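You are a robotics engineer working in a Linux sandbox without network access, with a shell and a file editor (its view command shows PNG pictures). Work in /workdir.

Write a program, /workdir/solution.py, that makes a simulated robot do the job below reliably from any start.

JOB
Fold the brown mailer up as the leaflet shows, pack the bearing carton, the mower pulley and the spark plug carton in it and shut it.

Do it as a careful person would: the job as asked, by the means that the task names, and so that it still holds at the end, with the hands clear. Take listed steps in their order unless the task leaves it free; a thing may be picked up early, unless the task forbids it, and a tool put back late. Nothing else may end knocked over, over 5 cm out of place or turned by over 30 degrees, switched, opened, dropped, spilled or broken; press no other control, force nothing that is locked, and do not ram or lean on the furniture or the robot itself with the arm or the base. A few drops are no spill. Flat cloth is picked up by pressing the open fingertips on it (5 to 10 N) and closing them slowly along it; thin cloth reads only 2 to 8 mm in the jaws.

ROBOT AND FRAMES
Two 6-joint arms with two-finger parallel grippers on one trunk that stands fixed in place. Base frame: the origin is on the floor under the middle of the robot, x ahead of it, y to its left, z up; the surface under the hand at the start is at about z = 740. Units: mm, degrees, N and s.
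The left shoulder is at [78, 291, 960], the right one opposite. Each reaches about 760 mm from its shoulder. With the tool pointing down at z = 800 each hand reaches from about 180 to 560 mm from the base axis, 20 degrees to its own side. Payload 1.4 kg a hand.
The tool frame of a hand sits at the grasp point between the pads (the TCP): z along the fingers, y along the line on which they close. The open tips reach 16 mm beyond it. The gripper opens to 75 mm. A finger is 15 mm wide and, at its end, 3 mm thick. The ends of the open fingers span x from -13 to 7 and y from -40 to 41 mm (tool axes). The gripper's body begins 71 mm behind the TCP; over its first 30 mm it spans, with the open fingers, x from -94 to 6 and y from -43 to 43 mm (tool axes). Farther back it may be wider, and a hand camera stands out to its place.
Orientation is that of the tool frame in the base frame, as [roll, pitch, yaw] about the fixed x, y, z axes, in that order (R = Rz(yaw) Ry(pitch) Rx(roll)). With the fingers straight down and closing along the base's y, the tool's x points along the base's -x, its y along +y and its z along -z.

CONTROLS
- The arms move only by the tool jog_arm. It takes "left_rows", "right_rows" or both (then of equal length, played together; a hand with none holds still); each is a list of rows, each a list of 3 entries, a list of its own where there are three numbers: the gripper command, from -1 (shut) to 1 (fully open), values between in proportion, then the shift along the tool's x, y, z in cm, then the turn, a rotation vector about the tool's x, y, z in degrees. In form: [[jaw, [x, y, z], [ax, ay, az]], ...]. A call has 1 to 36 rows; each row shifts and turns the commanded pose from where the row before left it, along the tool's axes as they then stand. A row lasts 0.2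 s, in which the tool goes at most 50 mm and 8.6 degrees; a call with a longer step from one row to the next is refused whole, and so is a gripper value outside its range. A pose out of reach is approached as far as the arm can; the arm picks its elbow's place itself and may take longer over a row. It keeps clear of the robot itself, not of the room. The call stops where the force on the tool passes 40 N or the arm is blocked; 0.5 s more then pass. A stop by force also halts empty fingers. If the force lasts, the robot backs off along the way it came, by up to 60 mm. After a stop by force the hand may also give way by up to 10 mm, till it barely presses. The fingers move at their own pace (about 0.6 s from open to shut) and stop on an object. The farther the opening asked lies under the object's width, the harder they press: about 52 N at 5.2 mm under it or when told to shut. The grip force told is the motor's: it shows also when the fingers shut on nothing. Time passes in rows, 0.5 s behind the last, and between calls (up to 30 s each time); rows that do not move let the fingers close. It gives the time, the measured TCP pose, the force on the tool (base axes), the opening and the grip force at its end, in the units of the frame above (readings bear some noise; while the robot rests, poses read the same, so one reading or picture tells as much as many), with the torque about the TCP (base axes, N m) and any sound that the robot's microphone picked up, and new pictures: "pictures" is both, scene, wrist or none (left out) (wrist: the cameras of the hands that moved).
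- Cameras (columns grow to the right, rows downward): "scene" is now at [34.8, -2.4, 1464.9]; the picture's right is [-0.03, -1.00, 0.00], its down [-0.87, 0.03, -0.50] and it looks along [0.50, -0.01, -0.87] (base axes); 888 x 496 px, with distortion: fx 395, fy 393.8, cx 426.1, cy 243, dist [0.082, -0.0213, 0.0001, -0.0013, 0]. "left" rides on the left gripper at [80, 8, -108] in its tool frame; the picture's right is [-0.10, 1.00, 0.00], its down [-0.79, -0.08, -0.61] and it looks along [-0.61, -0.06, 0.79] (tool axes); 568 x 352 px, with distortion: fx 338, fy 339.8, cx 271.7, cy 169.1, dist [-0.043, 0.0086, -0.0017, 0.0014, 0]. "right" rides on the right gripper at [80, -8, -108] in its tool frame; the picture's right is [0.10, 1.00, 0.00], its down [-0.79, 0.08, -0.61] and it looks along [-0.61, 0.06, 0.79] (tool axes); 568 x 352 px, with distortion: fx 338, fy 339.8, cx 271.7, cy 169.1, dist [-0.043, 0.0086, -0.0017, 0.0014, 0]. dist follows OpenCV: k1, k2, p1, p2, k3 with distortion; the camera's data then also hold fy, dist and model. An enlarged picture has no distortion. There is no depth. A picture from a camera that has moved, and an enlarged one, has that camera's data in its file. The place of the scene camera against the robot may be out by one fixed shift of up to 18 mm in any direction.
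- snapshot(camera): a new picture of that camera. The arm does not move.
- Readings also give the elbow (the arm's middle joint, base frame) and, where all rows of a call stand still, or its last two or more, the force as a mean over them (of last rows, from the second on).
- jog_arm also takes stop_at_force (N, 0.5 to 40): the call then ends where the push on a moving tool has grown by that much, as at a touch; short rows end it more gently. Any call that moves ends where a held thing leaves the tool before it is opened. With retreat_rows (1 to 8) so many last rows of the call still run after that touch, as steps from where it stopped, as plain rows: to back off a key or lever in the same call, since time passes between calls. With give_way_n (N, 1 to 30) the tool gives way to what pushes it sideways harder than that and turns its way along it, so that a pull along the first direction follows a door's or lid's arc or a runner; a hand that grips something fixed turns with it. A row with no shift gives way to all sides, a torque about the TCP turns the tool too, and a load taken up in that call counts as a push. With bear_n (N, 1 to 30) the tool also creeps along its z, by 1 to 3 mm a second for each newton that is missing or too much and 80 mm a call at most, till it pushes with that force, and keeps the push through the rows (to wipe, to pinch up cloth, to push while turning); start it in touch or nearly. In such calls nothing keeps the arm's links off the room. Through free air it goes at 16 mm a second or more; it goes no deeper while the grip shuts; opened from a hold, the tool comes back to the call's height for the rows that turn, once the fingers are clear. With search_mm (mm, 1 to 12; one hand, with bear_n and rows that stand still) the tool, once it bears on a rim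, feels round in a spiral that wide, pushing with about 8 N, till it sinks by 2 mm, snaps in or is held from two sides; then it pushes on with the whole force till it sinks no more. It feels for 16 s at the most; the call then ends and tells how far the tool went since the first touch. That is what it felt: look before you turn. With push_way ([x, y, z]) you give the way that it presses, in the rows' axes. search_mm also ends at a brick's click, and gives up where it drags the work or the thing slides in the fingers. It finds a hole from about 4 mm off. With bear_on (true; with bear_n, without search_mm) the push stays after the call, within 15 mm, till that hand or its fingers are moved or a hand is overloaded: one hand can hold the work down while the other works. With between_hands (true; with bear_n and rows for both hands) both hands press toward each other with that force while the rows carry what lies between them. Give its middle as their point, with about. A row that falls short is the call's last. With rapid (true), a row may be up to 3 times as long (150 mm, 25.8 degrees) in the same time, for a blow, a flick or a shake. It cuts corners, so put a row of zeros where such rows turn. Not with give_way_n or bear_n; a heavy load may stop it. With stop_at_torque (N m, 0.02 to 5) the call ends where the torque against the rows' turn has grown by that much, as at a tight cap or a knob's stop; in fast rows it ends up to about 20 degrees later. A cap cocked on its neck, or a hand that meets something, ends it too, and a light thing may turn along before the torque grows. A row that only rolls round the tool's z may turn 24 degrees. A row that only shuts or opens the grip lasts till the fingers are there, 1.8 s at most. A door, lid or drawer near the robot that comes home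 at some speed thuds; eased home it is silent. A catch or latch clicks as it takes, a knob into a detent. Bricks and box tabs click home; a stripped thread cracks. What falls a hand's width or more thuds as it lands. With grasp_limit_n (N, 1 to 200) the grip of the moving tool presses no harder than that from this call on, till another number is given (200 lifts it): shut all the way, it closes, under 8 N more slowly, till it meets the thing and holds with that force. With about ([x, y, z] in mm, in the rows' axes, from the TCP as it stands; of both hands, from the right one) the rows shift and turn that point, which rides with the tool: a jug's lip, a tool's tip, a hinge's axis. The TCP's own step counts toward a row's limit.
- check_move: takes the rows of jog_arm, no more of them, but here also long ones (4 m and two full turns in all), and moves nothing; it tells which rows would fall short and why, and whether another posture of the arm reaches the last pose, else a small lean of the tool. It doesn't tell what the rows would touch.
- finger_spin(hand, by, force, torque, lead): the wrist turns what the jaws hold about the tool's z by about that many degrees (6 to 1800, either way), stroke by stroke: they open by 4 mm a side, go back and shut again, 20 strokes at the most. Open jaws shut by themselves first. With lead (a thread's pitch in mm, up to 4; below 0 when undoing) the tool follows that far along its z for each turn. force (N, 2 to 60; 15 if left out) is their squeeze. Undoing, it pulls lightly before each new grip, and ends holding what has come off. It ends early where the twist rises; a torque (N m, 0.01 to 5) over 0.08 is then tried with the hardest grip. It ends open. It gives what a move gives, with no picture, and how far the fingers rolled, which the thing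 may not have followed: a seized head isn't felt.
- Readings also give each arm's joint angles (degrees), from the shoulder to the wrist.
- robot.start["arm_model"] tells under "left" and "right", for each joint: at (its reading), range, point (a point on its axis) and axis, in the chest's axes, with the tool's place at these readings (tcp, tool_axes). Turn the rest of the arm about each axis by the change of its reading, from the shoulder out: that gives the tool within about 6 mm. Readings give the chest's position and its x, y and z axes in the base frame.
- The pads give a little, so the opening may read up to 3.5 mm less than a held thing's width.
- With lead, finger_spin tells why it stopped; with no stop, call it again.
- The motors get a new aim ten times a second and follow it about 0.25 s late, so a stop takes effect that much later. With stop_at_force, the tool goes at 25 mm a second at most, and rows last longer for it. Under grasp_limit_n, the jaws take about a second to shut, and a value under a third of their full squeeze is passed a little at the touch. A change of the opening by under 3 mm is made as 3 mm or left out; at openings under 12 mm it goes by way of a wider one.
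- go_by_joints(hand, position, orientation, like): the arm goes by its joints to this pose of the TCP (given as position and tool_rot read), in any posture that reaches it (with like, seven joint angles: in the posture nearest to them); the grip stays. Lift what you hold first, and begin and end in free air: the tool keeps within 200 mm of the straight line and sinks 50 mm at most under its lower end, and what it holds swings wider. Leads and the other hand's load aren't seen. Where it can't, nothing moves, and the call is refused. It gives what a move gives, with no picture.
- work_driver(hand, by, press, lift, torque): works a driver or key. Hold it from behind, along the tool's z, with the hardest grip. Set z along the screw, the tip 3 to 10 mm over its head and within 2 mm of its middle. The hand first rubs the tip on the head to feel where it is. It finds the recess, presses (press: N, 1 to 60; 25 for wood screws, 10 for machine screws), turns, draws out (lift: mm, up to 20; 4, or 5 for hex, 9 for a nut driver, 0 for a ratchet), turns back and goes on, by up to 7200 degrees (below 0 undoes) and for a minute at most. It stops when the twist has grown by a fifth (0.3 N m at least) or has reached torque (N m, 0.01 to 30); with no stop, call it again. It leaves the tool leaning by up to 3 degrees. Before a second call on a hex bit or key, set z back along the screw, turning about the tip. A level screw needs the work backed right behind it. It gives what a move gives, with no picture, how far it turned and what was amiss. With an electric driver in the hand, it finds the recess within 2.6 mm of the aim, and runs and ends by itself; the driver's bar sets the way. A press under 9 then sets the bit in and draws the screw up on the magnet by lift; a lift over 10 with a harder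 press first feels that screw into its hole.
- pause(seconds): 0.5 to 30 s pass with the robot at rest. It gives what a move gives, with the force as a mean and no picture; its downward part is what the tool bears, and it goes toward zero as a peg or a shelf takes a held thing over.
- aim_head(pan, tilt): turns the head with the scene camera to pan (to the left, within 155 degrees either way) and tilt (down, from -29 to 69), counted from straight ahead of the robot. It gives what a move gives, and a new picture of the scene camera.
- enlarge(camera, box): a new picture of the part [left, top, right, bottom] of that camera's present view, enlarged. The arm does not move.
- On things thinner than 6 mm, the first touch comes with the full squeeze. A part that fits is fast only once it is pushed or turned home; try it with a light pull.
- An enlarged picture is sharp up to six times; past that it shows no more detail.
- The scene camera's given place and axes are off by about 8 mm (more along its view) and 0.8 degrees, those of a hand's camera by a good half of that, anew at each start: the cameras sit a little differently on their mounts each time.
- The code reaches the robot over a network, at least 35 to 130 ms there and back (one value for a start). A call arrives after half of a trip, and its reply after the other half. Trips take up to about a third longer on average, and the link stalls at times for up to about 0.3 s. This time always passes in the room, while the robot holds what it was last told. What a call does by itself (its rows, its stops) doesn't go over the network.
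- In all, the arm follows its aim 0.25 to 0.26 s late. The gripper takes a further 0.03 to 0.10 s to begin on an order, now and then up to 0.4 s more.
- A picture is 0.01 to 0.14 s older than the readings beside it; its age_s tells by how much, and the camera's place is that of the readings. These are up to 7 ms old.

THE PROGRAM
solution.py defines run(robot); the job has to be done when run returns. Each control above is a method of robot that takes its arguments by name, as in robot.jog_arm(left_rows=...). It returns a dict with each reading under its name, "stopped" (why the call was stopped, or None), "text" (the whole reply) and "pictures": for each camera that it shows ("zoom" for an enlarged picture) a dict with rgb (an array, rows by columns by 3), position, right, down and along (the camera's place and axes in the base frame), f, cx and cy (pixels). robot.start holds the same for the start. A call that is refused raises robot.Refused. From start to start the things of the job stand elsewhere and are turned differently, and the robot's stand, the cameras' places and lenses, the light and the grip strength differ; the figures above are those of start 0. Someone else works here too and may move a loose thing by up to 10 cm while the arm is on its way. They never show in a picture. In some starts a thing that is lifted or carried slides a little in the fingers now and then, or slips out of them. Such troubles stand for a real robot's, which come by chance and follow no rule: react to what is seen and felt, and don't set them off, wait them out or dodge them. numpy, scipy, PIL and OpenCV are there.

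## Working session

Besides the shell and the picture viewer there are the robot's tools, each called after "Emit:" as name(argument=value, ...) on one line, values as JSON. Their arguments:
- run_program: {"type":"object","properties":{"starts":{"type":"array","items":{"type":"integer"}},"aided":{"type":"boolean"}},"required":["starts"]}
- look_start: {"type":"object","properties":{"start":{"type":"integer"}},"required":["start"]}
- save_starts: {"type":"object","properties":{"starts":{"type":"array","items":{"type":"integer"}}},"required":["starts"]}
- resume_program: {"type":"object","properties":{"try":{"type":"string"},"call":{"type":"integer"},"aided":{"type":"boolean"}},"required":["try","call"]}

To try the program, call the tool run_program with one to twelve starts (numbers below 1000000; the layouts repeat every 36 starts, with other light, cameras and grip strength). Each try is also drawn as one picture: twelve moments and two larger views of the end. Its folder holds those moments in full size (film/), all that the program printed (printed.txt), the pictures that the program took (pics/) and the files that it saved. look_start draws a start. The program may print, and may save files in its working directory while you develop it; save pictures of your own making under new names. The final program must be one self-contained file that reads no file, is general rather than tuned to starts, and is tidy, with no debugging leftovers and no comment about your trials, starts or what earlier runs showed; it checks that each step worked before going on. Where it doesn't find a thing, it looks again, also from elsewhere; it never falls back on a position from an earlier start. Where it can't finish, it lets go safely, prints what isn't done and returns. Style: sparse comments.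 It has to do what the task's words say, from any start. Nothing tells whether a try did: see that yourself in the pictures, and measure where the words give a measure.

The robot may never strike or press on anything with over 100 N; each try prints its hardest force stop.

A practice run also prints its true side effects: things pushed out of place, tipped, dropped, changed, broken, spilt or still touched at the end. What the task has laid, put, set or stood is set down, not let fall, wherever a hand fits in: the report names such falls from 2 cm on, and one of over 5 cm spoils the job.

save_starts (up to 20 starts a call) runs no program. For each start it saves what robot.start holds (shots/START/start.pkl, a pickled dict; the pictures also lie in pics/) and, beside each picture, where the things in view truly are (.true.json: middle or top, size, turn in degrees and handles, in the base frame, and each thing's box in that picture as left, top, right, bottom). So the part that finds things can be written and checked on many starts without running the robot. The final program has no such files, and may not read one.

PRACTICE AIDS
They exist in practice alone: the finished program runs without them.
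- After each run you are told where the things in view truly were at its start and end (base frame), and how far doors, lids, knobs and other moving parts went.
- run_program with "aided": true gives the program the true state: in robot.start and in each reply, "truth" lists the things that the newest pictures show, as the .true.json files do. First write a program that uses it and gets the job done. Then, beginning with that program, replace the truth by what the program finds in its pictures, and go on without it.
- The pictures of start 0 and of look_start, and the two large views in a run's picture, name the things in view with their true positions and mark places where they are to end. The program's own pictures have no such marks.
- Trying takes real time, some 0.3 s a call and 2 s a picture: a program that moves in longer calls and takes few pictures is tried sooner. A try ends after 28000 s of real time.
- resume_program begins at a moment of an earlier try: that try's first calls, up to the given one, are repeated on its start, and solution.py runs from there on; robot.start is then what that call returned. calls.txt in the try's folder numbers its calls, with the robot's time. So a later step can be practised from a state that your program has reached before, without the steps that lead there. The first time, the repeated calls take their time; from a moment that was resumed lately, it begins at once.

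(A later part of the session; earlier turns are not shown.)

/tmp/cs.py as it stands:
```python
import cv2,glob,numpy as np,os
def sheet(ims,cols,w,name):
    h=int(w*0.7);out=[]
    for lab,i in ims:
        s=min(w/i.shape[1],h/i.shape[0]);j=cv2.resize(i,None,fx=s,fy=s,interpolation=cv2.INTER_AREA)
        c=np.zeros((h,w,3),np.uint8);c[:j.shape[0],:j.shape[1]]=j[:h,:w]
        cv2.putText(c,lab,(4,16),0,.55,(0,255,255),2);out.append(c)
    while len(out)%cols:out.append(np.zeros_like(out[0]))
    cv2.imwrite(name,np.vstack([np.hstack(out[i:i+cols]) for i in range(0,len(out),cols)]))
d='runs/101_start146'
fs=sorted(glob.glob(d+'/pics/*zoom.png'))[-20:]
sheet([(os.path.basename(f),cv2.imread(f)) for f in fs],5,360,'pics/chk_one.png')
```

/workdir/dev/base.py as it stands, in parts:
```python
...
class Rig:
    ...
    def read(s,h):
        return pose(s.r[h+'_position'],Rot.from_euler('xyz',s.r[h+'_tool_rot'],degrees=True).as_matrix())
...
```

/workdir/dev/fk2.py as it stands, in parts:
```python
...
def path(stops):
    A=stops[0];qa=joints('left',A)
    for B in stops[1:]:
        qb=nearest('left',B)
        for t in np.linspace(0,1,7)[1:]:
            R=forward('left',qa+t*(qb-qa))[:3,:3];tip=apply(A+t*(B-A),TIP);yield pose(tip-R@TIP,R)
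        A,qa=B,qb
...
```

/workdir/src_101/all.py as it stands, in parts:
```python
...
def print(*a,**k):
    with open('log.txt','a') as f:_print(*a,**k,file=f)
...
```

```bash
cd /workdir && for d in runs/101_start*; do echo $d: $(ls $d/pics | grep -E '_(left|right)\.png' | sed 's/.png//' | tr '\n' ' '); done
```

```text
runs/101_start146: 000_left 000_right 005_left 006_right 009_left 010_right 012_left 013_right 015_left 016_right 019_left 020_right 022_left 023_right 026_left 027_right 036_left 050_left 438_left 464_left 489_right
runs/101_start151: 000_left 000_right 005_left 006_right 008_left 009_right 012_left 013_right 015_left 016_right 018_left 019_right 022_left 023_right 025_left 026_right 035_left 049_right 062_left 451_left 475_left 500_right
runs/101_start154: 000_left 000_right 005_left 006_right 009_left 010_right 012_left 013_right 015_left 016_right 019_left 020_right 022_left 023_right 026_left 027_right 036_left 051_left 065_right 477_left 502_left 529_right
runs/101_start158: 000_left 000_right 005_left 006_right 008_left 009_right 012_left 013_right 015_left 016_right 018_left 019_right 022_left 023_right 025_left 026_right 035_left 049_left 062_right 471_left 499_left 525_right
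runs/101_start159: 000_left 000_right 005_left 006_right 008_left 009_right 012_left 013_right 015_left 016_right 018_left 019_right 022_left 023_right 025_left 026_right 035_left 050_left 063_right 473_left 498_left 511_left 536_right
runs/101_start160: 000_left 000_right 005_left 006_right 008_left 009_right 012_left 013_right 015_left 016_right 018_left 019_right 022_left 023_right 025_left 026_right 034_left 035_right 037_left 038_right 041_left 042_right 044_left 045_right 047_left 048_right 051_left 052_right 054_left 055_right 064_right 078_left 092_left 107_left 513_left 537_left 564_right
runs/101_start161: 000_left 000_right 005_left 006_right 008_left 009_right 012_left 013_right 015_left 016_right 018_left 019_right 022_left 023_right 026_left 027_right 036_right 050_left 063_left 495_left 519_left 543_right
runs/101_start163: 000_left 000_right 005_left 006_right 009_left 010_right 012_left 013_right 015_left 016_right 019_left 020_right 022_left 023_right 026_left 027_right 036_left 050_left 474_left 502_left 528_right
runs/101_start32: 000_left 000_right 005_left 006_right 009_left 010_right 012_left 013_right 015_left 016_right 019_left 020_right 022_left 023_right 026_left 027_right 036_left 051_right 064_left 471_left 496_left 519_right
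runs/101_start33: 000_left 000_right 005_left 006_right 008_left 009_right 012_left 013_right 015_left 016_right 018_left 019_right 022_left 023_right 025_left 026_right 035_right 478_left 494_left 518_left 543_right 562_right
runs/101_start34: 000_left 000_right 005_left 006_right 008_left 009_right 012_left 013_right 015_left 016_right 018_left 019_right 022_left 023_right 025_left 026_right 035_right 049_left 062_left 497_left 513_left 538_left 563_right
runs/101_start35: 000_left 000_right 005_left 006_right 008_left 010_right 012_left 013_right 015_left 016_right 019_left 020_right 022_left 023_right 026_left 027_right 036_right 452_left 478_left 506_right
```

```bash
cd /workdir && cat > /tmp/cs3.py <<'E'
exec(open('/tmp/cs.py').read().split("d='runs")[0].replace('w*0.7','w*0.6'))
for s,lo,hi in ((159,490,538),(33,470,575),(34,490,540)):
    fs=sorted(glob.glob(f'runs/101_start{s}/pics/*.png'),key=lambda f:int(os.path.basename(f).split('_')[0]))
    fs=[f for f in fs if lo<=int(os.path.basename(f).split('_')[0])<=hi]
    print(s,len(fs))
    sheet([(f'{s} '+os.path.basename(f),cv2.imread(f)) for f in fs],4 if len(fs)<=16 else 5,450 if len(fs)<=16 else 380,f'pics/chk_{s}.png')
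E
python3 /tmp/cs3.py
```

```text
159 13
33 23
34 12
```

View /workdir/pics/chk_159.png

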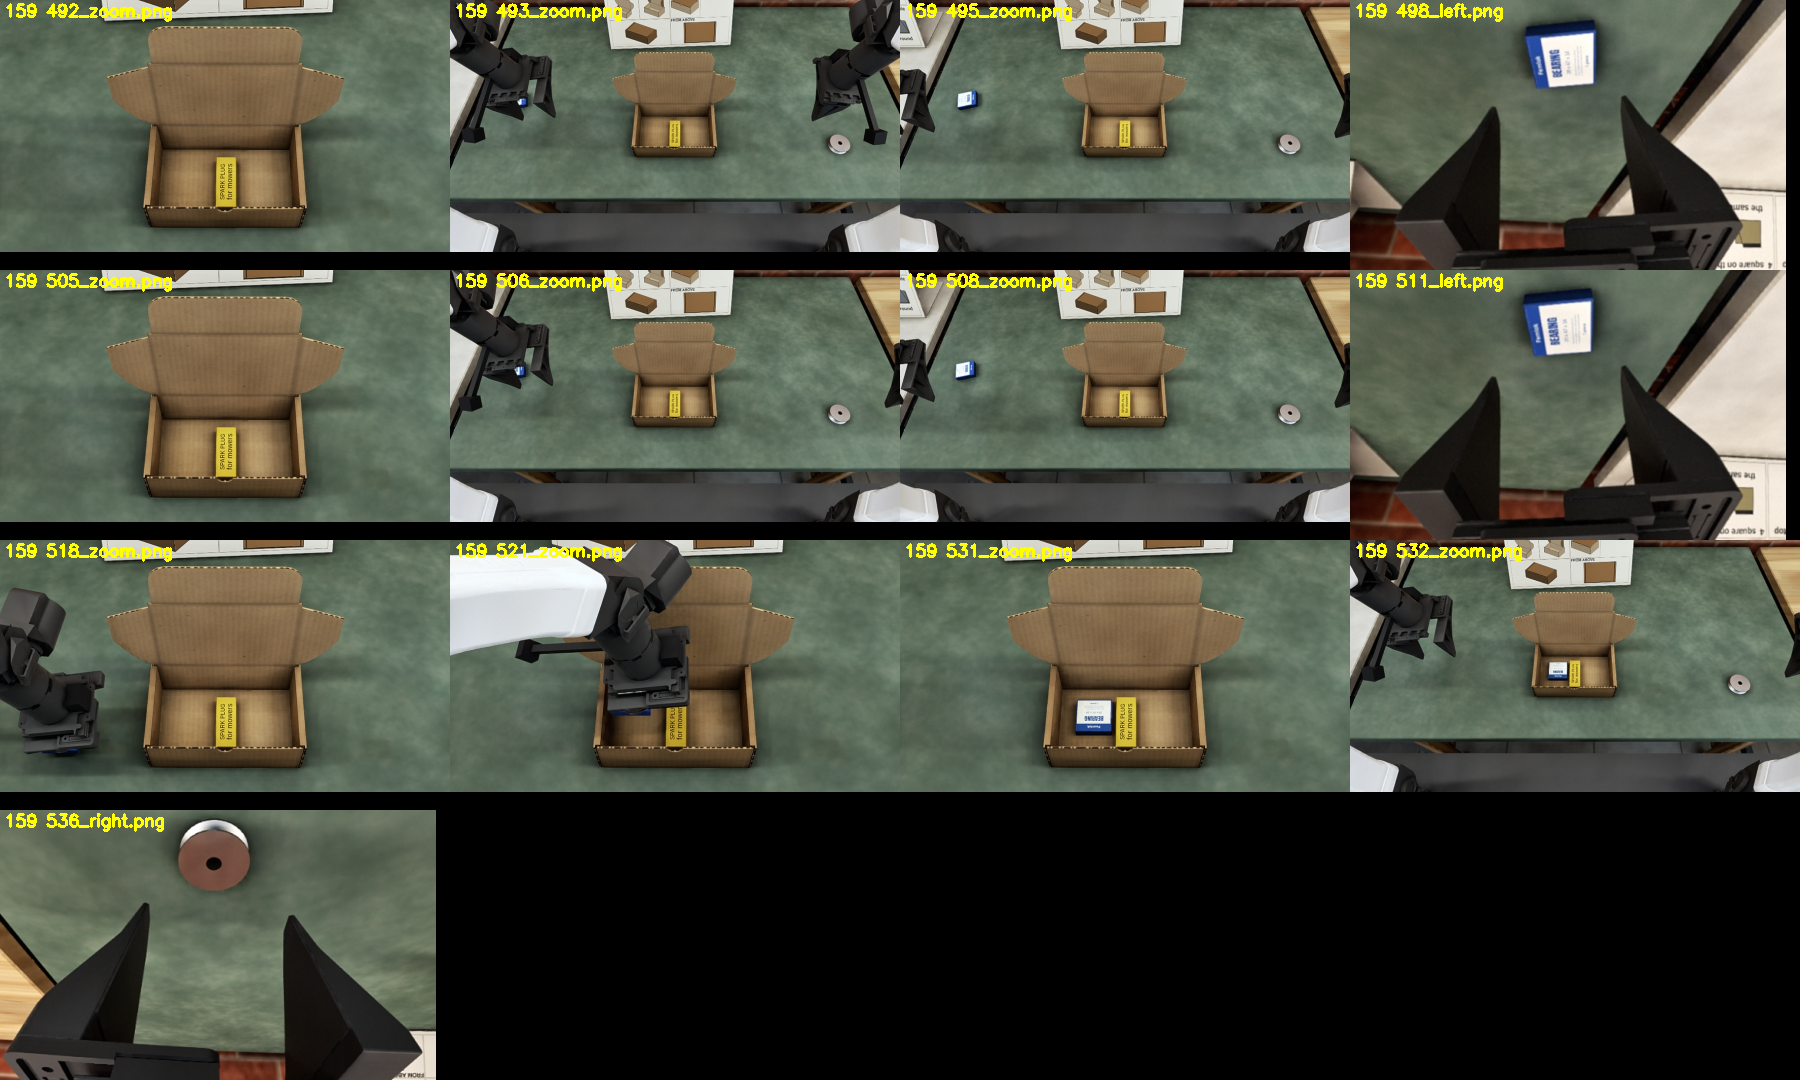

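View /workdir/pics/chk_33.png

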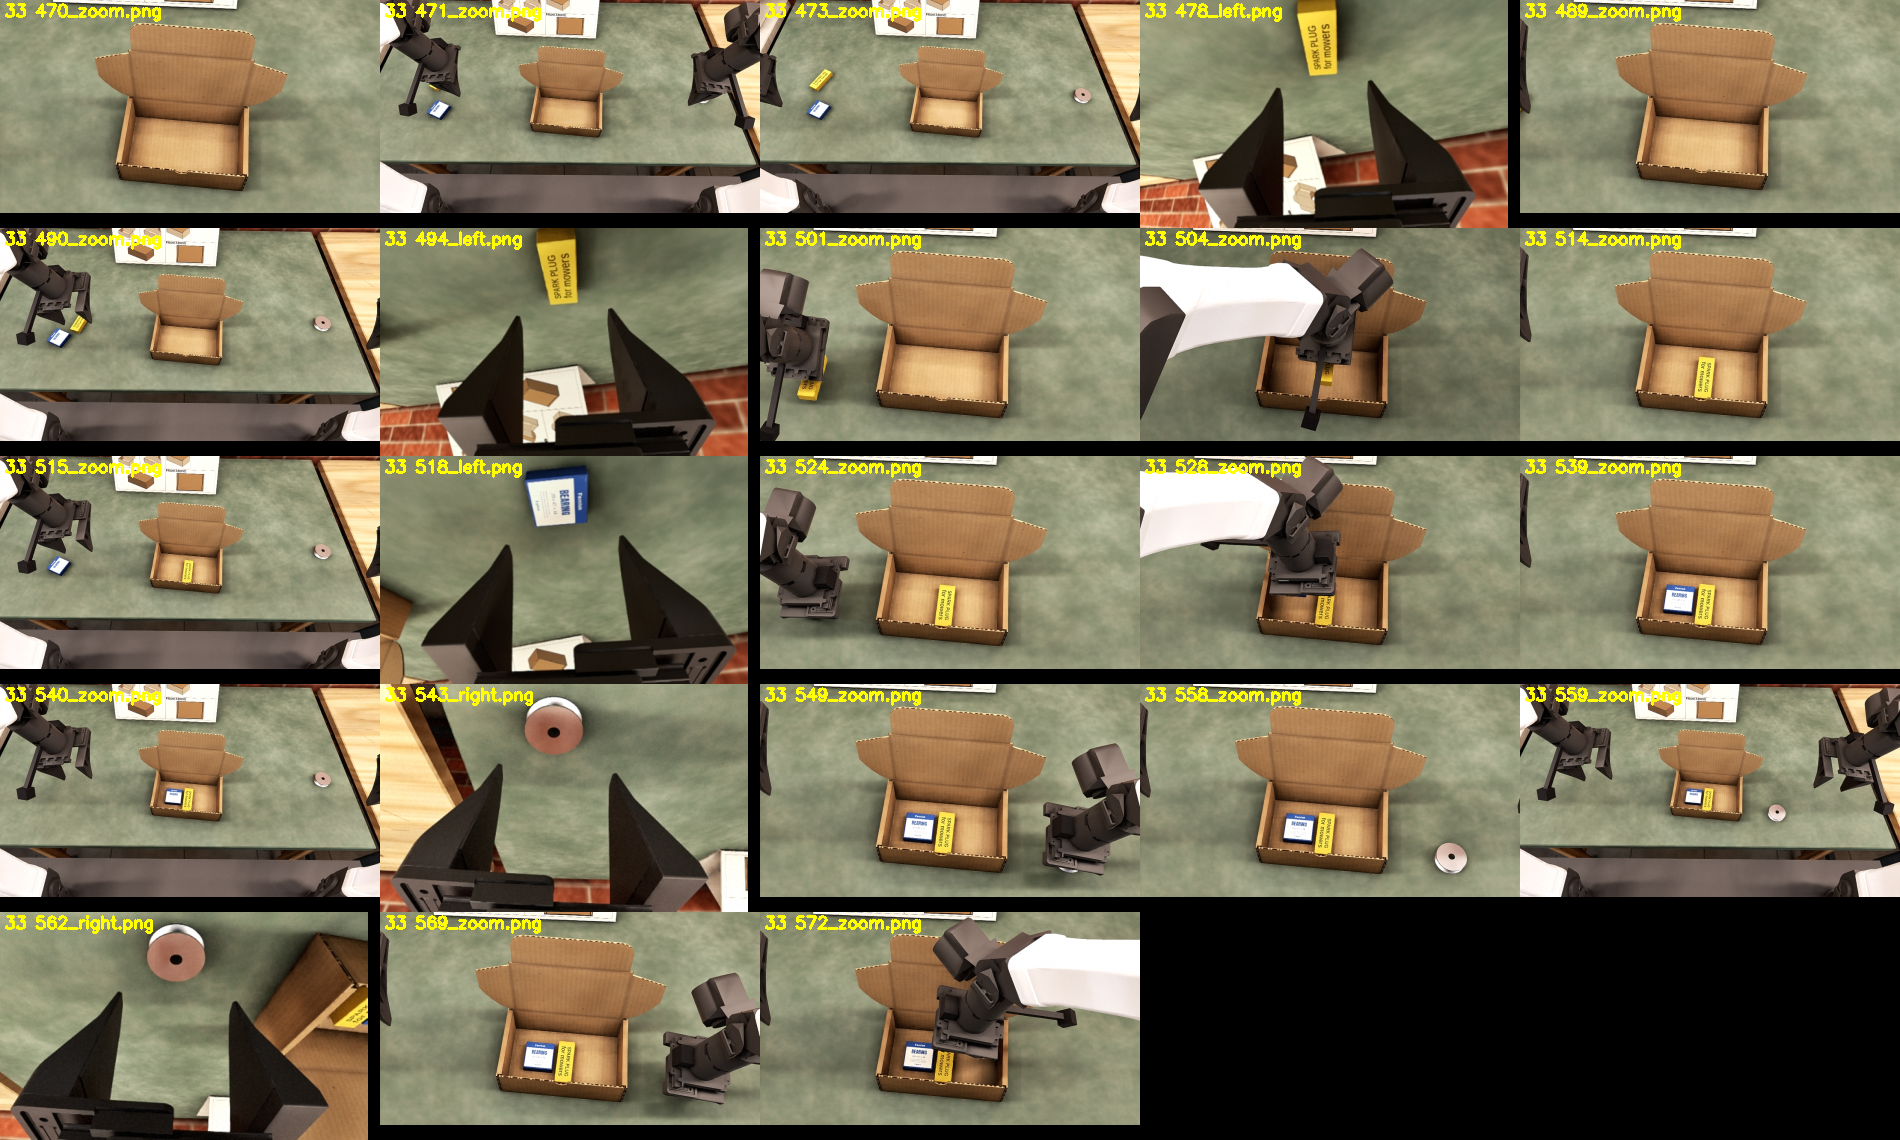

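View /workdir/pics/chk_34.png

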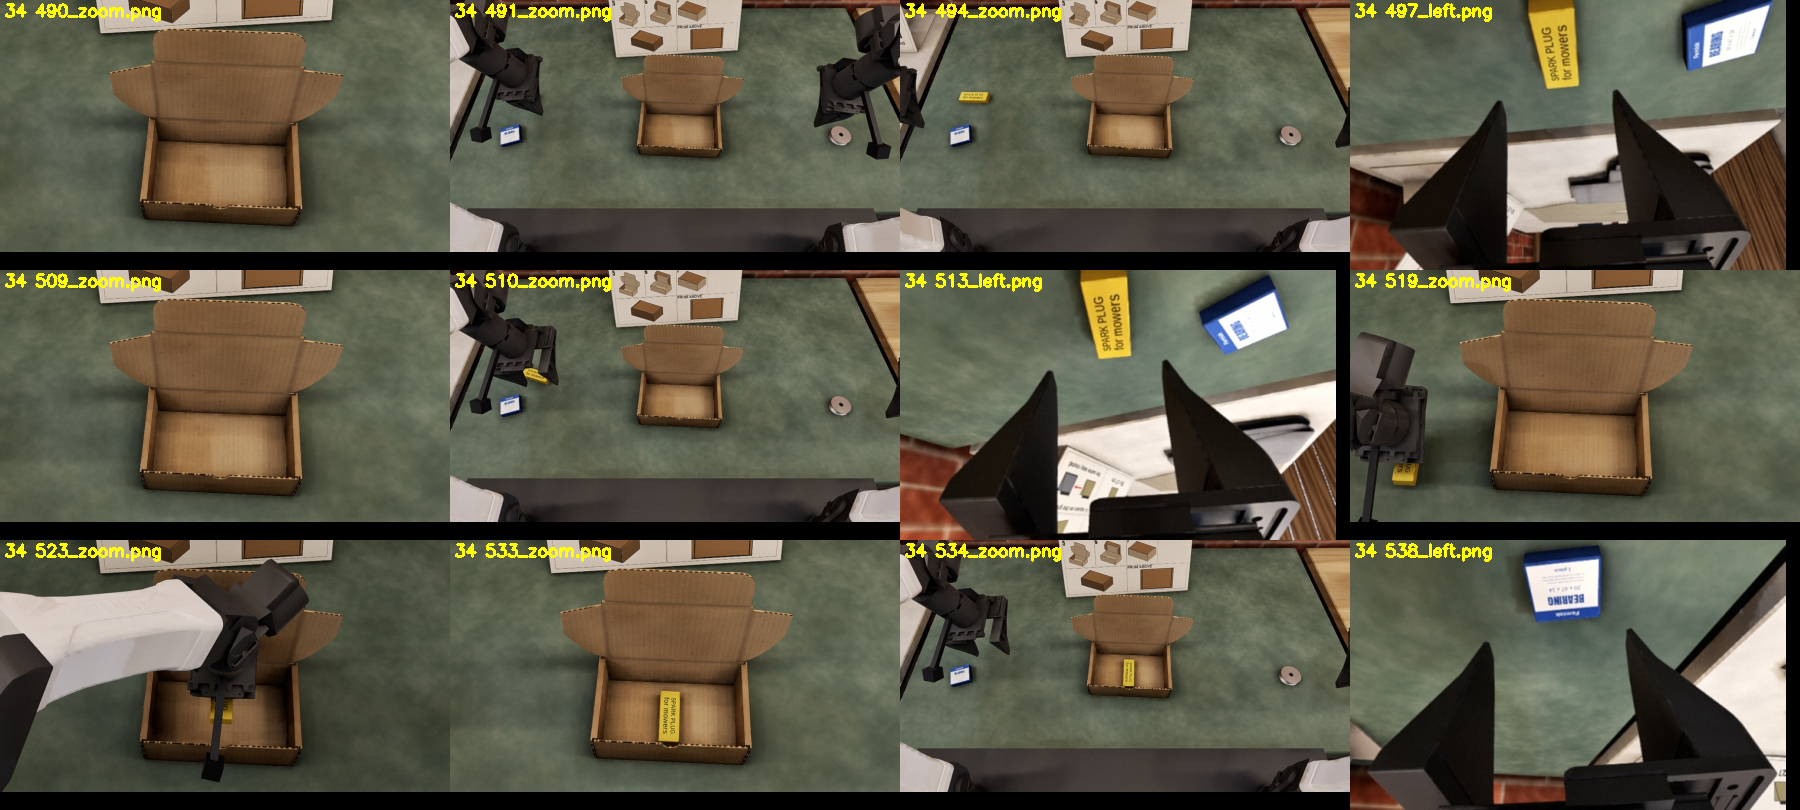

